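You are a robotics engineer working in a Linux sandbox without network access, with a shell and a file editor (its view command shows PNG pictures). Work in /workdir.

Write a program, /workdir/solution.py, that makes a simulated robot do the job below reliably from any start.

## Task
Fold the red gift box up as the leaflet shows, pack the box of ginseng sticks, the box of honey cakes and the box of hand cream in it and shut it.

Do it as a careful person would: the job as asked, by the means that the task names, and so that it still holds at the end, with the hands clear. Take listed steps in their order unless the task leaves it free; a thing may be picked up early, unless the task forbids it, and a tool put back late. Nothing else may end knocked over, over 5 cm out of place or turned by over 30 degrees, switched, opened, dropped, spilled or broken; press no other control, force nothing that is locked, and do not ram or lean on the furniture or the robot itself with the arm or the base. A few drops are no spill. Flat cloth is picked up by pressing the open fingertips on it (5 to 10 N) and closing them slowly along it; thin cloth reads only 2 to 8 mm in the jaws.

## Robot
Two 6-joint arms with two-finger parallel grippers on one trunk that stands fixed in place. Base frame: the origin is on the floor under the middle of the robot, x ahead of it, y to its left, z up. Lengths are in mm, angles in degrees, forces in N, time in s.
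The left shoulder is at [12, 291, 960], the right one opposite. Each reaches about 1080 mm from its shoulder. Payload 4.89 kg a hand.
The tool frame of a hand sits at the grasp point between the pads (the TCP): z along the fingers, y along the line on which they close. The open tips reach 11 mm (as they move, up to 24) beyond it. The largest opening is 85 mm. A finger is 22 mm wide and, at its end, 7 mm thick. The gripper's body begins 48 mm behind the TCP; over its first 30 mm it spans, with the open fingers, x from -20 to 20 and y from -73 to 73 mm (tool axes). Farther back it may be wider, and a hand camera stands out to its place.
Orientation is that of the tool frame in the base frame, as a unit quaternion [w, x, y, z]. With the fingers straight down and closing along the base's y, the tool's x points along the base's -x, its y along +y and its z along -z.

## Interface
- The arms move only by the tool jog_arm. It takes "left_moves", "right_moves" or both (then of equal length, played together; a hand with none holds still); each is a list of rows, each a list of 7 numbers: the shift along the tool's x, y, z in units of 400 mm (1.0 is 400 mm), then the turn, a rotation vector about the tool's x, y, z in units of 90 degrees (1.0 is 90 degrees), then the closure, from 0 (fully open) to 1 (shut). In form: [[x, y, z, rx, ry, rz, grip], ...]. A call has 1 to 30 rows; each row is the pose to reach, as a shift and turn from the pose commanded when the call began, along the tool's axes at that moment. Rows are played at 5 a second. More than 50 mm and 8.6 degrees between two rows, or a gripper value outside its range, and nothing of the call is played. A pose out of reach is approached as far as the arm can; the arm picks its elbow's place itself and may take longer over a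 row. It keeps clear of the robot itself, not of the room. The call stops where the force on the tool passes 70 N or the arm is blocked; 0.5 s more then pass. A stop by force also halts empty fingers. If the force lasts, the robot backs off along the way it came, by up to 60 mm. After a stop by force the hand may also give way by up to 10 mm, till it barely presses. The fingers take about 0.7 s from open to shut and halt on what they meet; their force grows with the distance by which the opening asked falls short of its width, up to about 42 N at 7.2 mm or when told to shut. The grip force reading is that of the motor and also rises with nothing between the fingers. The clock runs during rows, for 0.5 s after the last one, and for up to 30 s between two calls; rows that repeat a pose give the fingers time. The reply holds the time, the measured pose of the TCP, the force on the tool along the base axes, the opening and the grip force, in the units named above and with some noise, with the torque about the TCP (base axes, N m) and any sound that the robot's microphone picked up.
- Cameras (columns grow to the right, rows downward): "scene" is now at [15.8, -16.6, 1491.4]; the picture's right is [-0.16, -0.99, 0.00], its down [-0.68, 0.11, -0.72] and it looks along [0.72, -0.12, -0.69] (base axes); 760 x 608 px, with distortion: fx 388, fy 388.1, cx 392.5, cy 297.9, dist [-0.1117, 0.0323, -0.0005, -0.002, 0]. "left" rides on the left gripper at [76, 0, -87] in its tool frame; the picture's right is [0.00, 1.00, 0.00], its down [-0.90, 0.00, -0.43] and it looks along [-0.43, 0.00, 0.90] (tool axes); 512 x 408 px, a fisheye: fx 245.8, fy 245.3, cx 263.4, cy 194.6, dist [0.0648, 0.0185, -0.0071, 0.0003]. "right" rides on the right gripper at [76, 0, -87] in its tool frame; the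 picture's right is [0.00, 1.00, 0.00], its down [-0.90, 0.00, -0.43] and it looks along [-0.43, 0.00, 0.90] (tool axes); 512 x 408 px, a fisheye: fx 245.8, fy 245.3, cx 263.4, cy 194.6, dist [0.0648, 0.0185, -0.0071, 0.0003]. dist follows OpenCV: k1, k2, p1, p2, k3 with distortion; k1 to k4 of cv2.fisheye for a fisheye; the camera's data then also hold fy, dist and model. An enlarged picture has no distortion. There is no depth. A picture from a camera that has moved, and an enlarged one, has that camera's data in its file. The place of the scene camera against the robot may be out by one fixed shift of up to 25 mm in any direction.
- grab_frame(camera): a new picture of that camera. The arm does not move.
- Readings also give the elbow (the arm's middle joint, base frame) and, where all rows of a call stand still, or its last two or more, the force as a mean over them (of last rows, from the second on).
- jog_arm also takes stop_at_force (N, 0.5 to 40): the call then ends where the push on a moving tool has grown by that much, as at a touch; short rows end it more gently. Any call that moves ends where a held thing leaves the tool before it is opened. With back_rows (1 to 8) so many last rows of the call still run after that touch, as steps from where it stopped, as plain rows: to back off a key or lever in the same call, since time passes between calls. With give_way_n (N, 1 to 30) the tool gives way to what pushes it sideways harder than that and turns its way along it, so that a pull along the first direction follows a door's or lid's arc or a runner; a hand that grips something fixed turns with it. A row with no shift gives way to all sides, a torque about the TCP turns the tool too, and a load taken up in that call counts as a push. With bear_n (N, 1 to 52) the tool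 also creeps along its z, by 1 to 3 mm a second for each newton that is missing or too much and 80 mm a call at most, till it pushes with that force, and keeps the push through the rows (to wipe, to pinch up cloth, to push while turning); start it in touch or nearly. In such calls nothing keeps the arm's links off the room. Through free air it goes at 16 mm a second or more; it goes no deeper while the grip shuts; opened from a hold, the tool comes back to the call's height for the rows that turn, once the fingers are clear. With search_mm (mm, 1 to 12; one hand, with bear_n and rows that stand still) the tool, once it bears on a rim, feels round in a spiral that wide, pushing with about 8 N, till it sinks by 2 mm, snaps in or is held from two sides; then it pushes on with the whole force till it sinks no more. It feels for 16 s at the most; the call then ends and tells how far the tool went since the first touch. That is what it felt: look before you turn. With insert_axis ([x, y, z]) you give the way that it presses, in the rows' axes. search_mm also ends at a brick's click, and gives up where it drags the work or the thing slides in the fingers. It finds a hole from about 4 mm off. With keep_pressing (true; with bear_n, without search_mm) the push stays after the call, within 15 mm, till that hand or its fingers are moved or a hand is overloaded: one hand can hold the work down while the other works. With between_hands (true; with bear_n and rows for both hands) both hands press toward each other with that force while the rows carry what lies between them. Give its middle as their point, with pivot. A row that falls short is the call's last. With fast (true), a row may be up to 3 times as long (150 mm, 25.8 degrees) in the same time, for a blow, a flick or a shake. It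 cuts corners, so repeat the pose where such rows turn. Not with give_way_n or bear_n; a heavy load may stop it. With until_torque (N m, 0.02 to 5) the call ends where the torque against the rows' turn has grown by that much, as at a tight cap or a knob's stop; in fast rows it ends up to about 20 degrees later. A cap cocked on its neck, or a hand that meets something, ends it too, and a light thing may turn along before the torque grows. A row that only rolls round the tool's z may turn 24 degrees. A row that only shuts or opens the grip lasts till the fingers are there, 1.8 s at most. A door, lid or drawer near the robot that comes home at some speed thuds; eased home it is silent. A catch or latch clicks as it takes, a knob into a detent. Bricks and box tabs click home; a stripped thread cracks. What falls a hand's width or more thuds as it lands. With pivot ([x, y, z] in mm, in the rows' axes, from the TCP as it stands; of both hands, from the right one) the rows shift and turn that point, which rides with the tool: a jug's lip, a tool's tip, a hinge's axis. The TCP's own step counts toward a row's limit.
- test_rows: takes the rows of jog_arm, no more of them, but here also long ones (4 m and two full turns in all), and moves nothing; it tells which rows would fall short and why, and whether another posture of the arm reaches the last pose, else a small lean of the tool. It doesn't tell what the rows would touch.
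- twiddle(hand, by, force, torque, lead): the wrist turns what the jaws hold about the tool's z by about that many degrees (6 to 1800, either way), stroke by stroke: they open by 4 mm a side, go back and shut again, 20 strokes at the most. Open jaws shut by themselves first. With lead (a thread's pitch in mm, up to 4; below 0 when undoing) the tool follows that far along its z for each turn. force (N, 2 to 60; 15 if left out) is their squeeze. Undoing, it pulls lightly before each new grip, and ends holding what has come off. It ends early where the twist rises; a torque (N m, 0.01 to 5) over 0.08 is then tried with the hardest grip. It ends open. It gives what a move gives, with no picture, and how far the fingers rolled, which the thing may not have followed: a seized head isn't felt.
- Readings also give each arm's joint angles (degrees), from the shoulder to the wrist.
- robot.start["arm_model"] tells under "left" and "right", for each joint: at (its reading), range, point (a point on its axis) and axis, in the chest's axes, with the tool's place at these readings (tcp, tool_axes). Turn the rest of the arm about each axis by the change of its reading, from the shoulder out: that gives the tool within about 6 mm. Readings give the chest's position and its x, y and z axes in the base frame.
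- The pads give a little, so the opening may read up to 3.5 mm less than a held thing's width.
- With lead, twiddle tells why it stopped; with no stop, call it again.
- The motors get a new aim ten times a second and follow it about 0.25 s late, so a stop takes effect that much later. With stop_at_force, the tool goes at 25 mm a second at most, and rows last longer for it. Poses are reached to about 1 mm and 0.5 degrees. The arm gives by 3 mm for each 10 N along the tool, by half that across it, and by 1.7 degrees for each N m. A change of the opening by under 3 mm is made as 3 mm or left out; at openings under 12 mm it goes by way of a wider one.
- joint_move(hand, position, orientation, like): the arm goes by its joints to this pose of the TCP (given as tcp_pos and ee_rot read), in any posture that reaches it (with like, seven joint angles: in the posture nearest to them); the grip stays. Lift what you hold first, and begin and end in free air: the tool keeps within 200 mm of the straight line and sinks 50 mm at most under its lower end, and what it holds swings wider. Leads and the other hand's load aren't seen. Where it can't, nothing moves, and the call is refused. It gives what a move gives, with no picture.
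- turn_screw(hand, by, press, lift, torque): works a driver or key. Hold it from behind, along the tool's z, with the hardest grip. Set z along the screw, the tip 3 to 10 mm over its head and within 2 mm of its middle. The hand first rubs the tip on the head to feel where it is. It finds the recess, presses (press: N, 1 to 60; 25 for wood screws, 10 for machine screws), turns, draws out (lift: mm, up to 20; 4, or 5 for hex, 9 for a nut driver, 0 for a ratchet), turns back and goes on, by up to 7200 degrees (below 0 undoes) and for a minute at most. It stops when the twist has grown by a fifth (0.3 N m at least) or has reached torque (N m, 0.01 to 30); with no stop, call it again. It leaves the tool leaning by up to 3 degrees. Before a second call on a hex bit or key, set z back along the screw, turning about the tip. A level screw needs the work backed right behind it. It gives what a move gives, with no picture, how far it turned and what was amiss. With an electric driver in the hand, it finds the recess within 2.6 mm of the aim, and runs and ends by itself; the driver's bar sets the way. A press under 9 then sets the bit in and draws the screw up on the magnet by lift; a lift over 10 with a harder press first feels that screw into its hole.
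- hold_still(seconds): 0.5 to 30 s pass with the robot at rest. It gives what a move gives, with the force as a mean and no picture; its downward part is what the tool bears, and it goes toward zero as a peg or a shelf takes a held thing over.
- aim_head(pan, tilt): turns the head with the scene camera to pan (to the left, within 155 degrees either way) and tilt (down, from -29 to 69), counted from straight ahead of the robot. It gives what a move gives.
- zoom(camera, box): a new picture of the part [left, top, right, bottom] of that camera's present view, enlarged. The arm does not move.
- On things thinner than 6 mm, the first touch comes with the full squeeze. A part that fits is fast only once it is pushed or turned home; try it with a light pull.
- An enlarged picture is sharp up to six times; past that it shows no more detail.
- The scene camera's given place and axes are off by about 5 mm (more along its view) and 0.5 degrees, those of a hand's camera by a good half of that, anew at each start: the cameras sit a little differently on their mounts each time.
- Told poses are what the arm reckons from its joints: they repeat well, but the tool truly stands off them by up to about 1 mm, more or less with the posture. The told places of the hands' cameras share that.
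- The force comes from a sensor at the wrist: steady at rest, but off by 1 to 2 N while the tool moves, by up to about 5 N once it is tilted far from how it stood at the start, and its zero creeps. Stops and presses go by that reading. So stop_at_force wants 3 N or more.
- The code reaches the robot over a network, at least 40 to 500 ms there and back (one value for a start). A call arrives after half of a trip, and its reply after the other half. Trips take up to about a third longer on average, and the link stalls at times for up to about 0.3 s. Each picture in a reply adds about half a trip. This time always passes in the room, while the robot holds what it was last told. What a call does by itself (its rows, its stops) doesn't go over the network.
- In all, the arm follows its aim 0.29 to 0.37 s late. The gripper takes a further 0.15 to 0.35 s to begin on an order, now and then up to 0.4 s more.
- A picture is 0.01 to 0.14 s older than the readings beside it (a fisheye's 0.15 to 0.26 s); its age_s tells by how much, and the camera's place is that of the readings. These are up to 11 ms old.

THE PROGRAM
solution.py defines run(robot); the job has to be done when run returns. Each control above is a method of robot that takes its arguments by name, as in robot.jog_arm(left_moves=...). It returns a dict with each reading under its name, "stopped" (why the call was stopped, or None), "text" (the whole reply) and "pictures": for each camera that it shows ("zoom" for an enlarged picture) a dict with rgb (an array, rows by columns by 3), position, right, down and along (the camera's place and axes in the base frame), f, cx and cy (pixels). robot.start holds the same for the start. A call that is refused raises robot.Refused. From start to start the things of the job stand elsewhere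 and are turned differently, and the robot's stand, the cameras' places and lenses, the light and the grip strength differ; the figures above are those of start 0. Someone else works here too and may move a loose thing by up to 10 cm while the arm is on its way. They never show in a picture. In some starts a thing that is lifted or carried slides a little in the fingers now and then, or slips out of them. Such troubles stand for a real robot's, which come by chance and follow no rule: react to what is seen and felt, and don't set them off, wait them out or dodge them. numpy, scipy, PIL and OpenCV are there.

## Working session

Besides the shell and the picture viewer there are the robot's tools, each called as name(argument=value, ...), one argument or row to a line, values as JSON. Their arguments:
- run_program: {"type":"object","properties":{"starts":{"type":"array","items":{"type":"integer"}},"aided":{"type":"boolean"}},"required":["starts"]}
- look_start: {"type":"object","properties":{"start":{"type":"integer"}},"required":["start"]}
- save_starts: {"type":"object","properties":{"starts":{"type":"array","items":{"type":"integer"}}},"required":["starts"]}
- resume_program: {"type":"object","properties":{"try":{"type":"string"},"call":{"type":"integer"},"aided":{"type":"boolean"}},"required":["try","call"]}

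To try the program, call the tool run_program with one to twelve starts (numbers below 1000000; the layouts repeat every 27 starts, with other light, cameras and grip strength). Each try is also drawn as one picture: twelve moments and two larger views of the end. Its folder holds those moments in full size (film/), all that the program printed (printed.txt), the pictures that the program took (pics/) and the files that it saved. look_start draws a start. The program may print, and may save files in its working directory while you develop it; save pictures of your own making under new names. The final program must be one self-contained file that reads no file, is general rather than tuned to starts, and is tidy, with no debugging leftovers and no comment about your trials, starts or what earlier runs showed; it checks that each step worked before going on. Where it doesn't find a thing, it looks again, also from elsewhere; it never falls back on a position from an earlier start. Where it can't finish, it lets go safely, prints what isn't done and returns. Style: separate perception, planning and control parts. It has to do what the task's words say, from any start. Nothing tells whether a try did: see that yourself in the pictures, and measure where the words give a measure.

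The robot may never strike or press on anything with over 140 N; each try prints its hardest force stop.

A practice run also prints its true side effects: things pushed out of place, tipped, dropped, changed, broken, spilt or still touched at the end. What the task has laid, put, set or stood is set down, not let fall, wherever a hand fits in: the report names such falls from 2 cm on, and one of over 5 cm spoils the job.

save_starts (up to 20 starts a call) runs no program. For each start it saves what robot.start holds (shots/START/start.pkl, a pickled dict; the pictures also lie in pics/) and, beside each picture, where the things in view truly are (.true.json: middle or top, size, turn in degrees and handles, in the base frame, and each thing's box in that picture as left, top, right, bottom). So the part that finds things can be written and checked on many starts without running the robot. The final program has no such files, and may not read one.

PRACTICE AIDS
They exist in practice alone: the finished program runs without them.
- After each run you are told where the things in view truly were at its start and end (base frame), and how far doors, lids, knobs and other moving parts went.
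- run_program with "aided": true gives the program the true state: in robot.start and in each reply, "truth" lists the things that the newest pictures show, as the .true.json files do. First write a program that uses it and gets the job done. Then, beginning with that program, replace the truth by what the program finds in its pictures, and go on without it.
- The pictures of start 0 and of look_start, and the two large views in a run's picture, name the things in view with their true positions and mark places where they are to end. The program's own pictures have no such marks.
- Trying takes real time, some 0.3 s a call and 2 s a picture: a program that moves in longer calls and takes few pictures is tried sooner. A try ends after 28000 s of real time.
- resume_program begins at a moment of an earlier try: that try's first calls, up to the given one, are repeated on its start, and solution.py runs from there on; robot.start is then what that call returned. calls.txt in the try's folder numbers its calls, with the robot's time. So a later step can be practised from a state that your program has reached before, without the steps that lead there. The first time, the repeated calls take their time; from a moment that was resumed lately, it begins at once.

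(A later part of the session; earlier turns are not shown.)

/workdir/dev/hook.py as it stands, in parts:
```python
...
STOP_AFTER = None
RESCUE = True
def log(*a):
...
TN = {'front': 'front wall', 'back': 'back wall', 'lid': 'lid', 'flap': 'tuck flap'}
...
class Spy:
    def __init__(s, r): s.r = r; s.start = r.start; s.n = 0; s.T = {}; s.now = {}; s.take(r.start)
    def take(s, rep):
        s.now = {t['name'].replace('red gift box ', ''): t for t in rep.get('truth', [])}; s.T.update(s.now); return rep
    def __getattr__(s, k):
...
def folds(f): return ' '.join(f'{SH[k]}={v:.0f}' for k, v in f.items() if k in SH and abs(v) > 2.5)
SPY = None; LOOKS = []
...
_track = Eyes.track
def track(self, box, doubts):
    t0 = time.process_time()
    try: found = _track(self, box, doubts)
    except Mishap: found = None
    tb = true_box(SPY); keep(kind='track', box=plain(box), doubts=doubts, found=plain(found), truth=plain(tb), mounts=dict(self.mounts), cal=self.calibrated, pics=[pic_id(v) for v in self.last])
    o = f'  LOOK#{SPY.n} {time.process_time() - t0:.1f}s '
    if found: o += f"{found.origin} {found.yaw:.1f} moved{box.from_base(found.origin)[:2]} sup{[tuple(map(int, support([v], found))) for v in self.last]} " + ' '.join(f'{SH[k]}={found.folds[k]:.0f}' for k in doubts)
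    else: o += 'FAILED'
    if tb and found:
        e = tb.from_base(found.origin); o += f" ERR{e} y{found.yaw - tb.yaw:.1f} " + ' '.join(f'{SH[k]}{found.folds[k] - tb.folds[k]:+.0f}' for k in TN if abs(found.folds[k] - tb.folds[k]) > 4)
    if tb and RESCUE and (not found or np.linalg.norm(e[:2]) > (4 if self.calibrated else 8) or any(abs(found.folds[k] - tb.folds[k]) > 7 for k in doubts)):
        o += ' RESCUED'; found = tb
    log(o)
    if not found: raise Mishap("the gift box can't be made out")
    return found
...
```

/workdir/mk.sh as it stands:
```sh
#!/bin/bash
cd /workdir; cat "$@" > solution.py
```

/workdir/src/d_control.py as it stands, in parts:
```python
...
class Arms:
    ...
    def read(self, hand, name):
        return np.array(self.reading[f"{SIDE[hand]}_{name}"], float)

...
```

```bash
cd /workdir; grep -n "def sidewall" -A60 dev/lib0.py | tail -90; cat dev/e7.py | head -60
```

```text
256-    return touch(P(rho,-1.5),P(rho,-2.5)-P(rho,-1.5),R)
257-def sidehold(s): return ((-92*s,-2),rot('x',6)@tool(-90,1.5,0 if s>0 else 180),54)
258-def bpress(a):
259-    I=lambda *v:np.interp(a,[40,90,105,120,136,172],v)
260-    n=V(0,sind(a),-cosd(a)); rr=V(0,cosd(a),sind(a)); g=I(0,4,14,28,46,72); eta=I(38,28,30,33,36,20)
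261-    sh=cosd(g)*(V(cosd(eta),0,0)+sind(eta)*rr)+sind(g)*n
262-    R=aim(sh,sind(eta)*V(1,0,0)-cosd(eta)*rr if a<=105 else np.cross(sh,n*I(1,1,1,.7,.3,0)+V(0,1,0)*I(0,0,0,.3,.7,1)),(0,-1,.3))
263-    return touch(bpt(a,I(125,125,118,98,62,62),-1.5,I(122,118,84,70,62,50)),n,R)
264-def backwall(b,top=174):
265-    w=wingpose(2.5,185); b.go('right',((200,-60,150),None),up(w,100))
266-    letgo(b,'left',80); hold(b,'left',(-20,-112),tool(-90),60,12,via=80)
267-    b.go('right',w,wingpose(2.5,132),step=15,tag='under')
268-    letgo(b,'left',60); hold(b,'left',(5,0),tool(-90,20,-135),85,25,via=60); b.grab('scene')
269-    for a0,a1 in((5,20),(24,44),(48,88)): b.go('right',*[wingpose(k) for k in range(a0,a1+1,3 if a0==5 else 4)],tag=f'a{a1}')
270-    b.go('right',*[wingpose(k) for k in range(82,33,-6)],tag='a34'); b.go('right',up(wingpose(34),90,0,20),tag='off')
271-    letgo(b,'left'); hold(b,'left',*WALLHOLD,28); b.grab('scene'); b.frame(False)
272-    w=bpress(30); b.go('right',up(w,70,0,25),w,tag='behind')
273-    for a0,a1 in((35,100),(103,136),(139,160),(162,top)): b.go('right',*[bpress(k) for k in np.linspace(a0,a1,12)],tag=f'a{a1}')
274-    b.shot((0,0,50),200)
275-    for a0,a1 in((top-4,136),(132,100),(96,76)): b.go('right',*[bpress(k) for k in np.linspace(a0,a1,9)],tag=f'a{a1}')
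276-    b.go('right',up(bpress(76),90,0,30),tag='off')
277-def frontwall(b,top=174):
278-    b.grab('scene'); b.frame(False)
279-    w=fpushpose(8); w0=up(w,18,-24,0); b.go('right',((230,-20,160),tool(-60,30,-20)),up(w0,60,0,120),up(w0,20),w0,w,step=30,tag='under')
280-    for a0,a1 in((12,52),(56,96),(100,150),(152,top)): b.go('right',*[fpushpose(k) for k in np.linspace(a0,a1,12)],tag=f'f{a1}')
281-    b.shot((0,0,50),200)
282-    b.go('right',*[fpushpose(k) for k in range(top-5,72,-5)]); w=fpushpose(72)
283-    b.go('right',up(w,10,-25,60),up(w,150,0,90),tag='off')
--
293:def sidewall(b,s):
294-    h=SIDE[s]; c=compress(b,h,lambda a,c:sliftpose(s,a,c),8,V(s,0,0))
295-    b.go(h,*[sliftpose(s,a,c) for a in range(3,46,3)],tag='lift')
296-    b.go(h,sramp(s,20),step=5,tag='ramp')
297-    for a0,a1 in((25,45),(50,100)): b.go(h,*[sramp(s,a) for a in range(a0,a1+1,5)],tag=f'up{a1}')
298-    b.go(h,*[sramp(s,a) for a in range(92,35,-8)]); w=sramp(s,36); w=up(w,s*45,0,45); b.go(h,w,tag='free')
299-    w2=sraise(s,38); b.go(h,up(w2,s*50,0,20),w2,tag='behind')
300-    b.go(h,*[sraise(s,a) for a in range(42,98,5)],tag='up')
301-    b.go(h,*[sfold(s,a) for a in range(60,-1,-6)],tag='flat'); b.shot((s*60,0,60),200)
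302-    for a0,a1 in((-3,-30),(-33,-51),(-54,-72),(-75,-90)): b.go(h,*[sfold(s,a) for a in range(a0,a1-1,-3)],tag=f'down{a1}')
303-    b.shot((s*60,0,60),200)
304-def shold(b,s):
305-    hold(b,SIDE[-s],*sidehold(s),30,via=130); b.grab('scene'); b.frame(False)
306-FHOLD=((-50,35),tool(-90,11,-90),70)
307-def fpushpose(a,r=62,gap=30):
308-    m=V(0,sind(a),cosd(a)); sh=shaft(np.interp(a,[35,90,150,170],[54,42,30,28]),np.interp(a,[35,90,150],[-52,-50,-52]))
309-    R=aim(sh,V(0,sind(min(a,75)),cosd(min(a,75))),(1,0,0))
310-    return padpose(fpt(a,r,-1.5-11*abs(R[:,0]@m)*(a>30),62),R,gap,-V(0,1,1))
311-FHOLD=((-50,29),tool(-90),70)
312-def sweep(b,h,pose,*A,n=12,tag=''):
313-    for a0,a1 in zip(A,A[1:]): b.go(h,*[pose(k) for k in np.linspace(a0,a1,n+1)[1:]],tag=f'{tag}{a1}')
314-def wait(b,h,t): b.still(t); b.log(h,'wait')
315-def backfirst(b):
316-    w=wingpose(2.5,185); b.go('right',((200,-60,150),None),up(w,100))
317-    letgo(b,'left',80); hold(b,'left',(-20,-112),tool(-90),60,12,via=80)
318-    b.go('right',w,wingpose(2.5,132),step=15,tag='under')
319-    letgo(b,'left',60); hold(b,'left',*FHOLD,28,via=60); b.grab('scene')
320-    sweep(b,'right',wingpose,2.5,20,72,tag='a'); wait(b,'right',5)
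321-    sweep(b,'right',wingpose,72,30,n=7,tag='a'); b.go('right',up(wingpose(30),90,0,20),tag='off')
322-def frontwall(b,top=155):
323-    b.grab('scene'); b.frame(False)
324-    w=fpushpose(8); w0=up(w,18,-24,0); b.go('right',((230,-20,160),tool(-60,30,-20)),up(w0,60,0,120),up(w0,20),w0,w,step=30,tag='under')
325-    sweep(b,'right',fpushpose,8,96,top,n=18,tag='f'); wait(b,'right',8)
326-    P=lambda k:fpushpose(k,gap=np.interp(k,[90,120],[55,30]))
327-    sweep(b,'right',P,top,78,tag='f'); w=P(78)
328-    b.go('right',up(w,25,-32,55),up(w,150,0,90),tag='off')
329-def backwall(b,top=157):
330-    letgo(b,'left',130); hold(b,'left',*WALLHOLD,28,via=130); b.grab('scene'); b.frame(False)
331-    w=bpress(25); b.go('right',((260,100,120),tool(-60,45,10),1),up(w,70,0,25),w,tag='behind')
332-    sweep(b,'right',bpress,25,100,136,top,tag='a'); wait(b,'right',8); b.shot((0,0,50),200)
333-    sweep(b,'right',bpress,top,136,100,78,n=9,tag='a')
334-    b.go('right',up(bpress(78),90,0,30),tag='off')
335-def earpose(s,t,e,A=88,rho=36,r=14):
336-    wp=bpt if t>0 else fpt; P=lambda rho,n:wp(A,r,rho*sind(e)+n*cosd(e),s*(95+rho*cosd(e)-n*sind(e)))
337-    az=np.interp(e,[0,90,130,165],[8,4,-8,-21]); R=aim((s*sind(52)*cosd(az),t*sind(52)*sind(az),cosd(52)),(0,0,1),(0,-1,0))
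338-    return touch(P(rho,-1.5),P(rho,-2.5)-P(rho,-1.5),R)
339-def ears(b,s,top=154):
340-    h=SIDE[s]
341-    for t in (-1,1):
342-        P=lambda e:earpose(s,t,e); w=up(P(-10),0,t*35,0); b.go(h,up(w,s*70,0,70),up(w,s*30,0,20),w)
343-        sweep(b,h,P,-20,90,top,n=15,tag='ear'); wait(b,h,6)
344-        sweep(b,h,P,top,76,tag='ear'); w=P(76); b.go(h,up(w,s*40,0,20),up(w,s*90,0,70),tag='off')
345-def backfirst(b):
346-    w=wingpose(2.5,185); b.go('right',((200,-60,150),None),up(w,100))
347-    letgo(b,'left',80); hold(b,'left',(-20,-112),tool(-90),60,12,via=80)
348-    b.go('right',w,wingpose(2.5,132),step=15,tag='under')
349-    letgo(b,'left',60); hold(b,'left',(5,0),tool(-90,24,-120),85,25,via=60); b.grab('scene')
350-    sweep(b,'right',wingpose,2.5,20,102,n=16,tag='a'); wait(b,'right',5)
351-    sweep(b,'right',wingpose,102,42,n=10,tag='a'); b.go('right',up(wingpose(42),90,0,20),tag='off')
352-    letgo(b,'left',40); hold(b,'left',*FHOLD,28,via=40)
353-def backwall(b,top=157):
def run(robot):
    b=Bot(robot); b.grab('scene'); b.frame(False)
    letgo(b,'right',130); b.go('right',((230,-20,140),None)); shold(b,1); sidewall(b,1); print('calls',b.n)
    h='right'; s=1; R=sideR(s,0)
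    b.go(h,((s*95,0,24),R,1),((s*95,0,24),R),((s*95,0,24),R),tag='squeeze')
    b.go(h,((s*95,0,24),R,G(40)),((s*95,0,24),R),((s*95,0,24),R),tag='open')
    b.go(h,((95,-10,120),R),((95,-10,120),R,1),((95,0,84),R),tag='above')
    for z in (77,75,73,71,69,67): b.go(h,((95,0,z),R),step=1.5,tag=f'z{z}')
    b.go(h,((95,-10,130),R),((220,-20,150),None)); letgo(b,'left',130); b.go('left',((-220,-20,150),None)); b.shot((0,0,50),160); b.log('left')
```

```bash
cd /workdir; ls runs | tail -12; grep -n "def sfold" -A12 dev/lib0.py | tail -30; grep -n "def sraise" -A6 dev/lib0.py | tail -8; grep -n "def sideR" -A2 dev/lib0.py; for r in 031 032; do cat runs/${r}*/printed.txt | cut -c1-220 | grep -n "behind\|up \|flat\|down\|free\|up100\|squeeze"; done
```

```text
027_start0
028_start0
029_start0
030_start0
031_start0
032_start0
033_start0
034_start0
035_start0
036_start0
037_start17
037_start8
219:def sfold(s,psi,d=54):
220-    t=(90-psi)/2; lam=np.interp(psi,[-90,-60,-20,0,30,60],[0,6,17,20,25,33]); n=V(sind(psi),cosd(psi))
221-    p=V(98.3-6.8*sind(t),76.5+6.8*cosd(t))+d*V(-cosd(psi),sind(psi))+n*(1.5+7*max(0,sind(psi-lam)))
222-    return sinner(s,*p,lam,min(70,(100.3-p[0])/cosd(lam)))
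223-def sidewall(b,s):
224-    h=SIDE[s]; c=compress(b,h,lambda a,c:sliftpose(s,a,c),8,V(s,0,0))
225-    b.go(h,*[sliftpose(s,a,c) for a in range(2,21,2)],tag='lift')
226-    b.go(h,sramp(s,12),step=4,tag='ramp')
227-    for a0,a1 in((15,45),(50,100)): b.go(h,*[sramp(s,a) for a in range(a0,a1+1,5)],tag=f'up{a1}')
228-    b.shot((s*60,0,60),200)
229-    b.go(h,*[sramp(s,a) for a in range(92,43,-8)]); w=sramp(s,44); w=up(w,s*45,0,45); b.go(h,w,tag='free')
230-    w2=sraise(s,42); b.go(h,up(w2,s*50,0,20),w2,tag='behind')
231-    b.go(h,*[sraise(s,a) for a in range(47,98,5)],tag='up')
217:def sraise(s,th):
218-    lam=np.interp(th,[45,100],[45,35]); return sinner(s,98.3+128*cosd(th)+7*cosd(lam),1.5+128*sind(th)-7*sind(lam),lam,70)
219-def sfold(s,psi,d=54):
220-    t=(90-psi)/2; lam=np.interp(psi,[-90,-60,-20,0,30,60],[0,6,17,20,25,33]); n=V(sind(psi),cosd(psi))
221-    p=V(98.3-6.8*sind(t),76.5+6.8*cosd(t))+d*V(-cosd(psi),sind(psi))+n*(1.5+7*max(0,sind(psi-lam)))
222-    return sinner(s,*p,lam,min(70,(100.3-p[0])/cosd(lam)))
223-def sidewall(b,s):
212:def sideR(s,lam): return tool(-90,lam,0 if s>0 else 180)
213-def sliftpose(s,a,c): return padpose((s*(177+(77-c)*cosd(a)+1.2*sind(a)),0,1.5+(77-c)*sind(a)-1.2*cosd(a)),sideR(s,7+a),36,V(s,0,0))
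214-def sramp(s,th):
--
247:def sideR(s,lam): return rot('x',6)@tool(-90,lam,0 if s>0 else 180)
248-WALLHOLD=((-195,0),tool(180,15,180),85)
249-def fpushpose(a,r=62):
```

```bash
cd /workdir; grep -n "STEP 10" -A32 runs/037_start8/log.txt | cut -c1-260; ls runs/037_start17/pics | tail -60 | tr '\n' ' '
```

```text
142:== STEP 10 after call 171 t=330.9 real=821: raise the left outer wall
143-#172 bear_on_edge:3 l[-244.1    0.1  104.3] F[-0.1  0.4  0.1] g36 r[88.3  1.3  2.8] F[-0.2  0.1 29. ] g57 |  
144-#173 land:3 l[-244.3    0.5    7.5] F[-0.1  0.2  0.4] g36 r[88.3  1.2  2.7] F[ 0.5 -0.5 29.5] g57 |  
145-#174 land:7 l[-244.3    0.6    2.4] F[0.1 0.2 2.4] g36 r[88.3  1.3  2.7] F[ 0.5 -0.1 28.8] g57 |  
146-#175 land:7 l[-244.3    0.6    2.4] F[0.1 0.6 2.7] g36 r[88.3  1.3  2.7] F[ 0.4 -0.2 28.9] g57 |  
147-#176 bear_on_edge:7 l[-233.9    0.2    2.5] F[-3.9  0.   4.8] g37 r[88.3  1.3  2.7] F[ 0.3 -0.1 28.7] g57 |  
148-#177 bear_on_edge:7 l[-233.7    0.4    2.4] F[-9.6  0.7  2.4] g37 r[88.3  1.2  2.7] F[ 0.6 -0.1 28.9] g57 |  
149-#178 lift_side:5 l[-216.2   -1.5   63.8] F[-1.9  1.9  0.2] g36 r[88.4  1.2  2.7] F[ 0.5 -0.  28.7] g57 | lo=12 ls=9 li=15 
150-#179 lift_side:6 l[-199.4   -1.5   55.1] F[-2.2  1.8  1. ] g36 r[88.4  1.2  2.7] F[ 0.6 -0.3 28.7] g57 |  
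151-#180 lift_side:7 l[-60.4  -0.6 133.3] F[-2.5  1.4  0.5] g36 r[88.4  1.2  2.7] F[ 0.8 -0.3 29. ] g57 | lo=90 
152-#181 watch:1 l[-275.3  -27.2  163.7] F[-0.5  1.1  0.3] g50 r[88.4  1.3  2.7] F[ 0.5 -0.2 28.5] g57 | ls=2 li=7 
153-  LOOK#184 0.5s [583.2  56.  725. ] -87.4 moved[-1.   1.3] sup[(131, 0), (47, 1), (227, 4)] lo=44 ERR[-2.   1.3  0. ] y0.6 lo-47 RESCUED
154-== STEP 11 after call 184 t=352.1 real=877: lock the left inner wall
155-#185 tuck_side:8 l[-114.2    2.5  100.3] F[-1.4  1.3  1. ] g70 r[87.4  1.2  2.7] F[ 0.8 -0.1 28.7] g57 | lo=60 
156-#186 tuck_side:9 l[-71.8   1.4  91.8] F[-2.7 -7.7 45.3] g64 r[87.6  1.2  2.8] F[ 0.8  1.5 27.1] g57 | lfe=89 lbe=89 lo=88 ls=6 li=10 
157-#187 tuck_side:10 l[-74.5   2.4  87.9] F[-0.1 -2.2  7.1] g63 r[87.4  1.4  3.9] F[ 1.1 -3.5  7.3] g55 | ls=10 li=14 stopped in row 8 (left hand): the force on the tool passed its limit at 76 N (the readings are from after the 
158-!! Could not lock the left inner wall: stopped in row 8 (left hand): the force on the tool passed its limit at 76 N (the readings are from after the stop); the commanded pose is now the measured one
159-#188 withdraw:4 l[-86.1  -1.4 147. ] F[-1.2  1.4 -1.7] g11 r[86.4  3.1  5.6] F[-1.8 -0.6  8. ] g56 | F=85 lo=79 ls=-2 li=2 rfe=108 rbe=97 ro=10 BOX[ 9.   0.7 18. ]y0t10 
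160-#189 watch:1 l[-209.9  -18.   157.3] F[-0.6  0.5  0.8] g42 r[87.5  3.1  4.3] F[1.3 0.1 2.3] g55 | ls=2 li=7 rfe=91 rbe=88 ro=0 BOX[8.  0.7 1. ]y0t0 stopped in row 4 (right hand): the held thing left the tool; the commanded pose is now the measured one
161-#190 watch:1 l[-277.5  -27.4  163.9] F[-0.7  1.4  0.6] g50 r[87.6  3.1  4.7] F[1.3 0.1 2.4] g54 | lbe=86 
162-#191 lift_off:3 l[-278.1  -27.4  164.9] F[-0.7  1.4  0.5] g50 r[87.8  2.7 17.6] F[ 0.3  0.1 -0.8] g54 | rfe=88 
163-#192 lift_off:4 l[-278.1  -27.4  165. ] F[-0.7  1.5  0.5] g50 r[ 86.4   0.9 145.2] F[ 0.4  0.4 -0.5] g54 |  
164-#193 watch:1 l[-277.8  -27.5  165.3] F[-0.9  1.1  0.4] g50 r[260.4 -44.1 182.1] F[-0.2  1.   0. ] g50 | lfe=84 lo=45 
165-#194 come_over:3 l[-278.2  -27.6  165.2] F[-0.8  1.1  0.5] g50 r[ 90.    1.7 144.8] F[ 0.7  0.5 -0.2] g54 |  
166-  LOOK#197 0.3s [585.   48.6 725. ] -87.7 moved[5.5 2.8] sup[(123, 23), (76, 13), (204, 17)]  ERR[-1.5  2.1  0. ] y0.3 lo+47
167-#198 come_over:3 l[-283.5  -28.9  165.3] F[-0.8  1.2  0.4] g50 r[ 90.1   2.1 145.7] F[ 0.6  0.3 -0.3] g54 |  
168-  LOOK#201 0.3s [585.1  48.4 725. ] -87.7 moved[0.2 0.1] sup[(132, 19), (76, 11), (205, 21)]  ERR[-1.3  2.1  0. ] y0.3 lo+48
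169-#202 press:3 l[-283.7  -29.1  165.3] F[-0.8  1.2  0.5] g50 r[90.2  3.3 26.7] F[ 0.6  0.5 -0.4] g54 |  
170-#203 press:6 l[-283.7  -29.1  165.3] F[-0.9  0.9  0.5] g50 r[90.5  3.4 12.9] F[ 0.6 -0.   0.2] g54 |  
171-#204 press:6 l[-283.7  -29.2  165.4] F[-0.9  1.2  0.5] g50 r[90.4  3.3  5.4] F[ 1.1 -0.5  3.5] g54 |  
172-#205 press:6 l[-283.8  -29.1  165.5] F[-0.9  1.2  0.4] g50 r[88.7  3.7  3.8] F[-2.3 -3.9 18.6] g56 |  
173-#206 press:6 l[-283.8  -29.2  165.6] F[-0.8  1.   0.5] g50 r[88.3  3.8  3.4] F[-0.1 -2.6 22.6] g57 |  
174-  LOOK#209 0.3s [585.2  48.6 725. ] -87.7 moved[-0.2  0.1] sup[(136, 21), (46, 3), (169, 16)]  ERR[-1.5  2.3  0. ] y0.3 lo+49
235_left.json 235_left.png 236_right.json 236_right.png 237_zoom.json 237_zoom.png 248_left.json 248_left.png 249_right.json 249_right.png 250_zoom.json 250_zoom.png 252_left.json 252_left.png 253_right.json 253_right.png 254_zoom.json 254_zoom.png 260_left.json 260_left.png 261_right.json 261_right.png 262_zoom.json 262_zoom.png 273_left.json 273_left.png 274_right.json 274_right.png 275_zoom.json 275_zoom.png 283_left.json 283_left.png 284_right.json 284_right.png 285_zoom.json 285_zoom.png 287_left.json 287_left.png 288_right.json 288_right.png 289_zoom.json 289_zoom.png 294_left.json 294_left.png 295_right.json 295_right.png 296_zoom.json 296_zoom.png 305_left.json 305_left.png 306_right.json 306_right.png 307_zoom.json 307_zoom.png 313_left.json 313_left.png 314_right.json 314_right.png 315_zoom.json 315_zoom.png 
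```

```bash
cd /workdir; python3 - <<'E'
s=open('dev/hook.py').read()
s=s.replace("RESCUE = True","RESCUE = False")
s=s.replace("for k in TN if abs(found.folds[k] - tb.folds[k]) > 4)","for k in TN if TN[k] in SPY.fresh and abs(found.folds[k] - tb.folds[k]) > 4)")
s=s.replace("s.T = {}; s.now = {};","s.T = {}; s.now = {}; s.fresh = set();")
s=s.replace("s.T.update(s.now); return rep","s.T.update(s.now); s.fresh |= set(s.now); return rep")
s=s.replace("def track(self, box, doubts):\n    t0 = time.process_time()","def track(self, box, doubts):\n    t0 = time.process_time(); SPY.fresh = set()")
open('dev/hook.py','w').write(s)
E
./mk.sh src/*.py dev/hook.py
```

```text
(no output)
```

run_program(
  starts=[0,3,11,20],
  aided=true,
)

```text
start 0: the program ran to its end; ended at 180 s after 106 calls; force stops 0; side effects: none; picture: runs/038_start0/film.png
truly, at the start (base frame, mm): red gift box middle [716.0, -73.0, 726.0], turned -13.0 degrees; box of ginseng sticks middle [931.0, -406.0, 737.0], turned -40.0 degrees; red gift box inside top [717.0, -69.0, 728.0], turned -13.0 degrees; box of honey cakes middle [991.0, -335.0, 737.0], turned -40.0 degrees; box of hand cream middle [1050.0, -265.0, 737.0], turned -40.0 degrees; red gift box front wall middle [695.0, -167.0, 726.0], turned to 0.0 degrees (shut 90.0, open 0.0); red gift box left back ear middle [620.0, 47.0, 726.0], turned to 0.0 degrees (shut 90.0, open 0.0); red gift box left lid wing middle [647.0, 139.0, 726.0], turned to 0.0 degrees (shut 90.0, open 0.0); red gift box left front ear middle [577.0, -138.0, 726.0], turned to -0.0 degrees (shut 90.0, open 0.0); red gift box left wall top middle [544.0, -33.0, 726.0], turned to 0.0 degrees (shut 90.0, open 0.0); red gift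 box left inner wall middle [505.0, -24.0, 726.0], turned to 0.0 degrees (shut 90.0, open 0.0); red gift box left outer wall middle [584.0, -43.0, 726.0], turned to -0.0 degrees (shut 90.0, open 0.0); red gift box right front ear middle [813.0, -193.0, 726.0], turned to -0.0 degrees (shut 90.0, open 0.0); red gift box back wall middle [738.0, 21.0, 726.0], turned to -0.0 degrees (shut 90.0, open 0.0); red gift box lid middle [760.0, 113.0, 726.0], turned to -0.0 degrees (shut 90.0, open 0.0); red gift box tuck flap middle [780.0, 202.0, 726.0], turned to -0.0 degrees (shut 90.0, open 0.0)
truly, at the end (base frame, mm): red gift box middle [587.0, 60.0, 727.0], turned -89.0 degrees; box of ginseng sticks middle [931.0, -406.0, 737.0], turned -40.0 degrees; red gift box inside top [591.0, 60.0, 728.0], turned -89.0 degrees; box of honey cakes middle [991.0, -335.0, 737.0], turned -40.0 degrees; box of hand cream middle [1050.0, -265.0, 737.0], turned -40.0 degrees; red gift box left inner wall middle [584.0, 277.0, 727.0], turned to 0.0 degrees (shut 90.0, open 0.0); red gift box right inner wall middle [590.0, -157.0, 727.0], turned to 0.0 degrees (shut 90.0, open 0.0); red gift box left wall top middle [584.0, 237.0, 727.0], turned to 0.0 degrees (shut 90.0, open 0.0); red gift box right wall top middle [589.0, -117.0, 727.0], turned to 0.0 degrees (shut 90.0, open 0.0); red gift box left outer wall middle [585.0, 196.0, 727.0], turned to 0.0 degrees (shut 90.0, open 0.0); red gift box right outer wall middle [589.0, -76.0, 727.0], turned to 0.0 degrees (shut 90.0, open 0.0); red gift box right front ear middle [493.0, -63.0, 727.0], turned to 0.0 degrees (shut 90.0, open 0.0); red gift box left front ear middle [490.0, 180.0, 727.0], turned to 0.0 degrees (shut 90.0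, open 0.0); red gift box left back ear middle [680.0, 183.0, 727.0], turned to 0.0 degrees (shut 90.0, open 0.0); red gift box right back ear middle [684.0, -60.0, 727.0], turned to 0.0 degrees (shut 90.0, open 0.0); red gift box left lid wing middle [776.0, 178.0, 727.0], turned to 0.0 degrees (shut 90.0, open 0.0)
truly, parts that move: red gift box front wall turns from 90 (shut) to 0 (open) degrees: 0 at the start, 0 to 0 on the way, 0 at the end; red gift box left back ear turns from 90 (shut) to 0 (open) degrees: 0 at the start, 0 to 0.2 on the way, 0 at the end; red gift box left lid wing turns from 90 (shut) to 0 (open) degrees: 0 at the start, 0 to 0 on the way, 0 at the end; red gift box left front ear turns from 90 (shut) to 0 (open) degrees: -0 at the start, -0 to -0 on the way, 0 at the end; red gift box left wall top turns from 90 (shut) to 0 (open) degrees: 0 at the start, 0 to 0.1 on the way, 0 at the end; red gift box left inner wall turns from 90 (shut) to 0 (open) degrees: 0 at the start, 0 to 0 on the way, 0 at the end; red gift box left outer wall turns from 90 (shut) to 0 (open) degrees: -0 at the start, -0 to -0 on the way, 0 at the end; red gift box right front ear turns from 90 (shut) to 0 (open) degrees: -0 at the start, -0 to 0.1 on the way, 0 at the end
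Could not slide the blank to the workplace: the gift box can't be made out
Could not slide the blank to the workplace: the gift box can't be made out
Could not slide the blank to the workplace: the gift box can't be made out
Could not slide the blank to the workplace: the gift box can't be made out
Not done: slide the blank to the workplace; crease the front wall; raise the lid end; fold up the front wall; fold up the back wall; turn in the right front ear; turn in the right back ear; turn in the left front ear; turn in the left back ear; set the front and back walls upright; raise the left outer wall; lock the left inner wall; raise the right outer wall; lock the right inner wall; pack the box of ginseng sticks; pack the box of honey cakes; pack the box of hand cream; turn in the right wing; turn in the left wing; crease the flap; shut the lid

start 3: the program ran to its end; ended at 690 s after 393 calls; force stops 3, the hardest at 79 N; side effects: none; picture: runs/038_start3/film.png
truly, at the start (base frame, mm): red gift box middle [642.0, -115.0, 726.0], turned -50.0 degrees; box of ginseng sticks middle [903.0, -438.0, 737.0], turned -51.0 degrees; red gift box inside top [645.0, -112.0, 728.0], turned -50.0 degrees; box of honey cakes middle [974.0, -380.0, 737.0], turned -51.0 degrees; box of hand cream middle [1045.0, -321.0, 737.0], turned -51.0 degrees; red gift box left wall top middle [529.0, 21.0, 726.0], turned to 0.0 degrees (shut 90.0, open 0.0); red gift box left inner wall middle [503.0, 52.0, 726.0], turned to 0.0 degrees (shut 90.0, open 0.0); red gift box left outer wall middle [555.0, -10.0, 726.0], turned to -0.0 degrees (shut 90.0, open 0.0); red gift box left back ear middle [638.0, 39.0, 726.0], turned to 0.0 degrees (shut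 90.0, open 0.0); red gift box right front ear middle [646.0, -269.0, 726.0], turned to -0.0 degrees (shut 90.0, open 0.0); red gift box left front ear middle [491.0, -82.0, 726.0], turned to -0.0 degrees (shut 90.0, open 0.0); red gift box left lid wing middle [716.0, 95.0, 726.0], turned to 0.0 degrees (shut 90.0, open 0.0); red gift box front wall middle [568.0, -176.0, 726.0], turned to -0.0 degrees (shut 90.0, open 0.0); red gift box back wall middle [716.0, -53.0, 726.0], turned to -0.0 degrees (shut 90.0, open 0.0); red gift box right outer wall middle [729.0, -220.0, 726.0], turned to -0.0 degrees (shut 90.0, open 0.0); red gift box right wall top middle [755.0, -251.0, 726.0], turned to 0.0 degrees (shut 90.0, open 0.0)
truly, at the end (base frame, mm): red gift box middle [587.0, 62.0, 726.0], turned -89.0 degrees; box of ginseng sticks middle [903.0, -438.0, 737.0], turned -51.0 degrees; red gift box inside top [591.0, 62.0, 728.0], turned -89.0 degrees; box of honey cakes middle [974.0, -380.0, 737.0], turned -51.0 degrees; box of hand cream middle [1045.0, -321.0, 737.0], turned -51.0 degrees; red gift box right wall top middle [590.0, -91.0, 781.0], turned to 57.4 degrees (shut 90.0, open 0.0); red gift box right inner wall middle [590.0, -64.0, 810.0], turned to 35.5 degrees (shut 90.0, open 0.0); red gift box left lid wing middle [648.0, 178.0, 859.0], turned to 1.1 degrees (shut 90.0, open 0.0); red gift box right lid wing middle [651.0, -52.0, 859.0], turned to 2.5 degrees (shut 90.0, open 0.0); red gift box right outer wall middle [590.0, -64.0, 752.0], turned to 42.6 degrees (shut 90.0, open 0.0); red gift box left wall top middle [586.0, 157.0, 801.0], turned to 92.9 degrees (shut 90.0, open 0.0); red gift box right front ear middle [556.0, -36.0,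 763.0], turned to 84.8 degrees (shut 90.0, open 0.0); red gift box left outer wall middle [586.0, 161.0, 764.0], turned to 89.6 degrees (shut 90.0, open 0.0); red gift box right back ear middle [622.0, -33.0, 763.0], turned to 88.3 degrees (shut 90.0, open 0.0); red gift box left front ear middle [553.0, 157.0, 763.0], turned to 89.5 degrees (shut 90.0, open 0.0); red gift box left inner wall middle [586.0, 153.0, 764.0], turned to 86.5 degrees (shut 90.0, open 0.0)
truly, parts that move: red gift box left wall top turns from 90 (shut) to 0 (open) degrees: 0 at the start, -0.7 to 94.3 on the way, 92.9 at the end; red gift box left inner wall turns from 90 (shut) to 0 (open) degrees: 0 at the start, 0 to 110.5 on the way, 86.5 at the end; red gift box left outer wall turns from 90 (shut) to 0 (open) degrees: -0 at the start, -0 to 90.3 on the way, 89.6 at the end; red gift box left back ear turns from 90 (shut) to 0 (open) degrees: 0 at the start, -34.4 to 145.9 on the way, 89.5 at the end; red gift box right front ear turns from 90 (shut) to 0 (open) degrees: -0 at the start, -43.2 to 148.6 on the way, 84.8 at the end; red gift box left front ear turns from 90 (shut) to 0 (open) degrees: -0 at the start, -43.2 to 143.8 on the way, 89.5 at the end; red gift box left lid wing turns from 90 (shut) to 0 (open) degrees: 0 at the start, 0 to 1.3 on the way, 1.1 at the end; red gift box front wall turns from 90 (shut) to 0 (open) degrees: -0 at the start, -0 to 150.9 on the way, 88.9 at the end
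Could not slide the blank to the workplace: stopped in row 6 (left hand): the force on the tool passed its limit at 70 N (the readings are from after the stop); the commanded pose is now the measured one
Could not turn in the right front ear: the right front ear panel is folded by only -2 degrees
Could not turn in the right front ear: the right front ear panel is folded by only -2 degrees
Could not turn in the right front ear: the right front ear panel is folded by only -2 degrees
Could not turn in the left front ear: the left front ear panel is folded by only -2 degrees
Could not lock the right inner wall: stopped in row 15 (right hand): the force on the tool passed its limit at 74 N (the readings are from after the stop); the commanded pose is now the measured one
Could not lock the right inner wall: the right outer panel is folded by only 51 degrees
Could not lock the right inner wall: stopped in row 2 (right hand): the force on the tool passed its limit at 79 N (the readings are from after the stop); the commanded pose is now the measured one
Could not lock the right inner wall: the gift box can't be made out
Not done: lock the right inner wall; pack the box of ginseng sticks; pack the box of honey cakes; pack the box of hand cream; turn in the right wing; turn in the left wing; crease the flap; shut the lid

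start 11: the program ran to its end; ended at 521 s after 266 calls; force stops 2, the hardest at 77 N; side effects: none; picture: runs/038_start11/film.png
truly, at the start (base frame, mm): red gift box middle [758.0, -101.0, 726.0], turned -20.0 degrees; box of ginseng sticks middle [961.0, -424.0, 737.0], turned -41.0 degrees; red gift box inside top [759.0, -97.0, 728.0], turned -20.0 degrees; box of honey cakes middle [1022.0, -355.0, 737.0], turned -41.0 degrees; box of hand cream middle [1083.0, -286.0, 737.0], turned -41.0 degrees; red gift box left inner wall middle [554.0, -25.0, 726.0], turned to 0.0 degrees (shut 90.0, open 0.0); red gift box left wall top middle [592.0, -39.0, 726.0], turned to 0.0 degrees (shut 90.0, open 0.0); red gift box left outer wall middle [630.0, -53.0, 726.0], turned to -0.0 degrees (shut 90.0, open 0.0); red gift box left back ear middle [677.0, 31.0, 726.0], turned to 0.0 degrees (shut 90.0, open 0.0); red gift box left lid wing middle [717.0, 118.0, 726.0], turned to 0.0 degrees (shut 90.0, open 0.0); red gift box front wall middle [724.0, -191.0, 726.0], turned to 0.0 degrees (shut 90.0, open 0.0); red gift box left front ear middle [611.0, -147.0, 726.0], turned to -0.0 degrees (shut 90.0, open 0.0); red gift box right front ear middle [838.0, -232.0, 726.0], turned to -0.0 degrees (shut 90.0, open 0.0); red gift box back wall middle [792.0, -10.0, 726.0], turned to -0.0 degrees (shut 90.0, open 0.0); red gift box lid middle [825.0, 79.0, 726.0], turned to -0.0 degrees (shut 90.0, open 0.0); red gift box tuck flap middle [857.0, 164.0, 726.0], turned to -0.0 degrees (shut 90.0, open 0.0)
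truly, at the end (base frame, mm): red gift box middle [585.0, 31.0, 726.0], turned -87.0 degrees; box of ginseng sticks middle [961.0, -424.0, 737.0], turned -41.0 degrees; red gift box inside top [589.0, 31.0, 728.0], turned -87.0 degrees; box of honey cakes middle [1022.0, -355.0, 737.0], turned -41.0 degrees; box of hand cream middle [1083.0, -286.0, 737.0], turned -41.0 degrees; red gift box right lid wing middle [660.0, -81.0, 858.0], turned to 1.7 degrees (shut 90.0, open 0.0); red gift box left inner wall middle [578.0, 171.0, 816.0], turned to 7.1 degrees (shut 90.0, open 0.0); red gift box left wall top middle [577.0, 185.0, 778.0], turned to 64.4 degrees (shut 90.0, open 0.0); red gift box right inner wall middle [596.0, -186.0, 727.0], turned to 0.0 degrees (shut 90.0, open 0.0); red gift box right wall top middle [594.0, -146.0, 727.0], turned to 0.2 degrees (shut 90.0, open 0.0); red gift box left lid wing middle [649.0, 149.0, 858.0], turned to 0.7 degrees (shut 90.0, open 0.0); red gift box right front ear middle [553.0, -67.0, 765.0], turned to 87.6 degrees (shut 90.0, open 0.0); red gift box right outer wall middle [592.0, -105.0, 726.0], turned to -0.0 degrees (shut 90.0, open 0.0); red gift box right back ear middle [625.0, -64.0, 765.0], turned to 86.8 degrees (shut 90.0, open 0.0); red gift box left outer wall middle [578.0, 158.0, 751.0], turned to 40.3 degrees (shut 90.0, open 0.0); red gift box left front ear middle [543.0, 129.0, 765.0], turned to 78.5 degrees (shut 90.0, open 0.0)
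truly, parts that move: red gift box left inner wall turns from 90 (shut) to 0 (open) degrees: 0 at the start, 0 to 68.5 on the way, 7.1 at the end; red gift box left wall top turns from 90 (shut) to 0 (open) degrees: 0 at the start, -0.8 to 113 on the way, 64.4 at the end; red gift box left outer wall turns from 90 (shut) to 0 (open) degrees: -0 at the start, -0 to 90.3 on the way, 40.3 at the end; red gift box left back ear turns from 90 (shut) to 0 (open) degrees: 0 at the start, -39.7 to 148.3 on the way, 86.1 at the end; red gift box left lid wing turns from 90 (shut) to 0 (open) degrees: 0 at the start, 0 to 0.8 on the way, 0.7 at the end; red gift box front wall turns from 90 (shut) to 0 (open) degrees: 0 at the start, 0 to 149.3 on the way, 83.3 at the end; red gift box left front ear turns from 90 (shut) to 0 (open) degrees: -0 at the start, -36.8 to 148.6 on the way, 78.5 at the end; red gift box right front ear turns from 90 (shut) to 0 (open) degrees: -0 at the start, -36.8 to 148.5 on the way, 87.6 at the end
Could not slide the blank to the workplace: stopped in row 6 (left hand): the force on the tool passed its limit at 70 N (the readings are from after the stop); the commanded pose is now the measured one
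Could not lock the left inner wall: the tabs have not clicked
Could not lock the left inner wall: the left outer panel is folded by only 73 degrees
Could not lock the left inner wall: stopped in row 2 (left hand): the force on the tool passed its limit at 77 N (the readings are from after the stop); the commanded pose is now the measured one
Could not lock the left inner wall: the gift box can't be made out
Not done: lock the left inner wall; raise the right outer wall; lock the right inner wall; pack the box of ginseng sticks; pack the box of honey cakes; pack the box of hand cream; turn in the right wing; turn in the left wing; crease the flap; shut the lid

start 20: the program ran to its end; ended at 43 s after 24 calls; force stops 0; side effects: none; picture: runs/038_start20/film.png
truly, at the start (base frame, mm): red gift box middle [773.0, -127.0, 726.0], turned -9.0 degrees; box of ginseng sticks middle [909.0, -428.0, 737.0], turned -56.0 degrees; red gift box inside top [774.0, -123.0, 728.0], turned -9.0 degrees; box of honey cakes middle [985.0, -376.0, 737.0], turned -56.0 degrees; box of hand cream middle [1061.0, -324.0, 737.0], turned -56.0 degrees; red gift box left lid wing middle [690.0, 80.0, 726.0], turned to 0.0 degrees (shut 90.0, open 0.0); red gift box left back ear middle [668.0, -14.0, 726.0], turned to 0.0 degrees (shut 90.0, open 0.0); red gift box left inner wall middle [559.0, -93.0, 726.0], turned to 0.0 degrees (shut 90.0, open 0.0); red gift box left wall top middle [599.0, -99.0, 726.0], turned to 0.0 degrees (shut 90.0, open 0.0); red gift box left front ear middle [638.0, -202.0, 726.0], turned to -0.0 degrees (shut 90.0, open 0.0); red gift box left outer wall middle [639.0, -106.0, 726.0], turned to -0.0 degrees (shut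 90.0, open 0.0); red gift box front wall middle [758.0, -222.0, 726.0], turned to 0.0 degrees (shut 90.0, open 0.0); red gift box lid middle [803.0, 62.0, 726.0], turned to -0.0 degrees (shut 90.0, open 0.0); red gift box back wall middle [788.0, -32.0, 726.0], turned to -0.0 degrees (shut 90.0, open 0.0); red gift box right front ear middle [878.0, -240.0, 726.0], turned to -0.0 degrees (shut 90.0, open 0.0); red gift box tuck flap middle [818.0, 152.0, 726.0], turned to -0.0 degrees (shut 90.0, open 0.0)
truly, at the end (base frame, mm): red gift box middle [773.0, -127.0, 726.0], turned -9.0 degrees; box of ginseng sticks middle [909.0, -428.0, 737.0], turned -56.0 degrees; red gift box inside top [774.0, -123.0, 728.0], turned -9.0 degrees; box of honey cakes middle [985.0, -376.0, 737.0], turned -56.0 degrees; box of hand cream middle [1061.0, -324.0, 737.0], turned -56.0 degrees; red gift box right front ear middle [878.0, -240.0, 726.0], turned to -0.0 degrees (shut 90.0, open 0.0); red gift box right wall top middle [948.0, -155.0, 726.0], turned to 0.0 degrees (shut 90.0, open 0.0); red gift box right inner wall middle [988.0, -161.0, 726.0], turned to 0.0 degrees (shut 90.0, open 0.0); red gift box right outer wall middle [908.0, -148.0, 726.0], turned to -0.0 degrees (shut 90.0, open 0.0); wooden gift tray middle [985.0, -376.0, 729.0], turned -56.0 degrees; red gift box front wall middle [758.0, -222.0, 726.0], turned to 0.0 degrees (shut 90.0, open 0.0); red gift box right back ear middle [908.0, -52.0, 726.0], turned to 0.0 degrees (shut 90.0, open 0.0); red gift box back wall middle [788.0, -32.0, 726.0], turned to -0.0 degrees (shut 90.0, open 0.0); red gift box left lid wing middle [690.0, 80.0, 726.0], turned to 0.0 degrees (shut 90.0, open 0.0); red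 gift box right lid wing middle [917.0, 44.0, 726.0], turned to 0.0 degrees (shut 90.0, open 0.0); red gift box tuck flap middle [818.0, 152.0, 726.0], turned to -0.0 degrees (shut 90.0, open 0.0)
truly, parts that move: red gift box left lid wing turns from 90 (shut) to 0 (open) degrees: 0 at the start, 0 to 0 on the way, 0 at the end; red gift box left back ear turns from 90 (shut) to 0 (open) degrees: 0 at the start, 0 to 0 on the way, 0 at the end; red gift box left inner wall turns from 90 (shut) to 0 (open) degrees: 0 at the start, 0 to 0 on the way, 0 at the end; red gift box left wall top turns from 90 (shut) to 0 (open) degrees: 0 at the start, 0 to 0 on the way, 0 at the end; red gift box left front ear turns from 90 (shut) to 0 (open) degrees: -0 at the start, -0 to -0 on the way, -0 at the end; red gift box left outer wall turns from 90 (shut) to 0 (open) degrees: -0 at the start, -0 to -0 on the way, -0 at the end; red gift box front wall turns from 90 (shut) to 0 (open) degrees: 0 at the start, 0 to 0 on the way, 0 at the end; red gift box lid turns from 90 (shut) to 0 (open) degrees: -0 at the start, -0 to -0 on the way, -0 at the end
Could not slide the blank to the workplace: a pose is out of reach
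While taking the hands away: a pose is out of reach
While taking the hands away: a pose is out of reach
Could not slide the blank to the workplace: a pose is out of reach
While taking the hands away: a pose is out of reach
While taking the hands away: a pose is out of reach
Could not slide the blank to the workplace: a pose is out of reach
While taking the hands away: a pose is out of reach
While taking the hands away: a pose is out of reach
Could not slide the blank to the workplace: a pose is out of reach
While taking the hands away: a pose is out of reach
While taking the hands away: a pose is out of reach
Not done: slide the blank to the workplace; crease the front wall; raise the lid end; fold up the front wall; fold up the back wall; turn in the right front ear; turn in the right back ear; turn in the left front ear; turn in the left back ear; set the front and back walls upright; raise the left outer wall; lock the left inner wall; raise the right outer wall; lock the right inner wall; pack the box of ginseng sticks; pack the box of honey cakes; pack the box of hand cream; turn in the right wing; turn in the left wing; crease the flap; shut the lid
```

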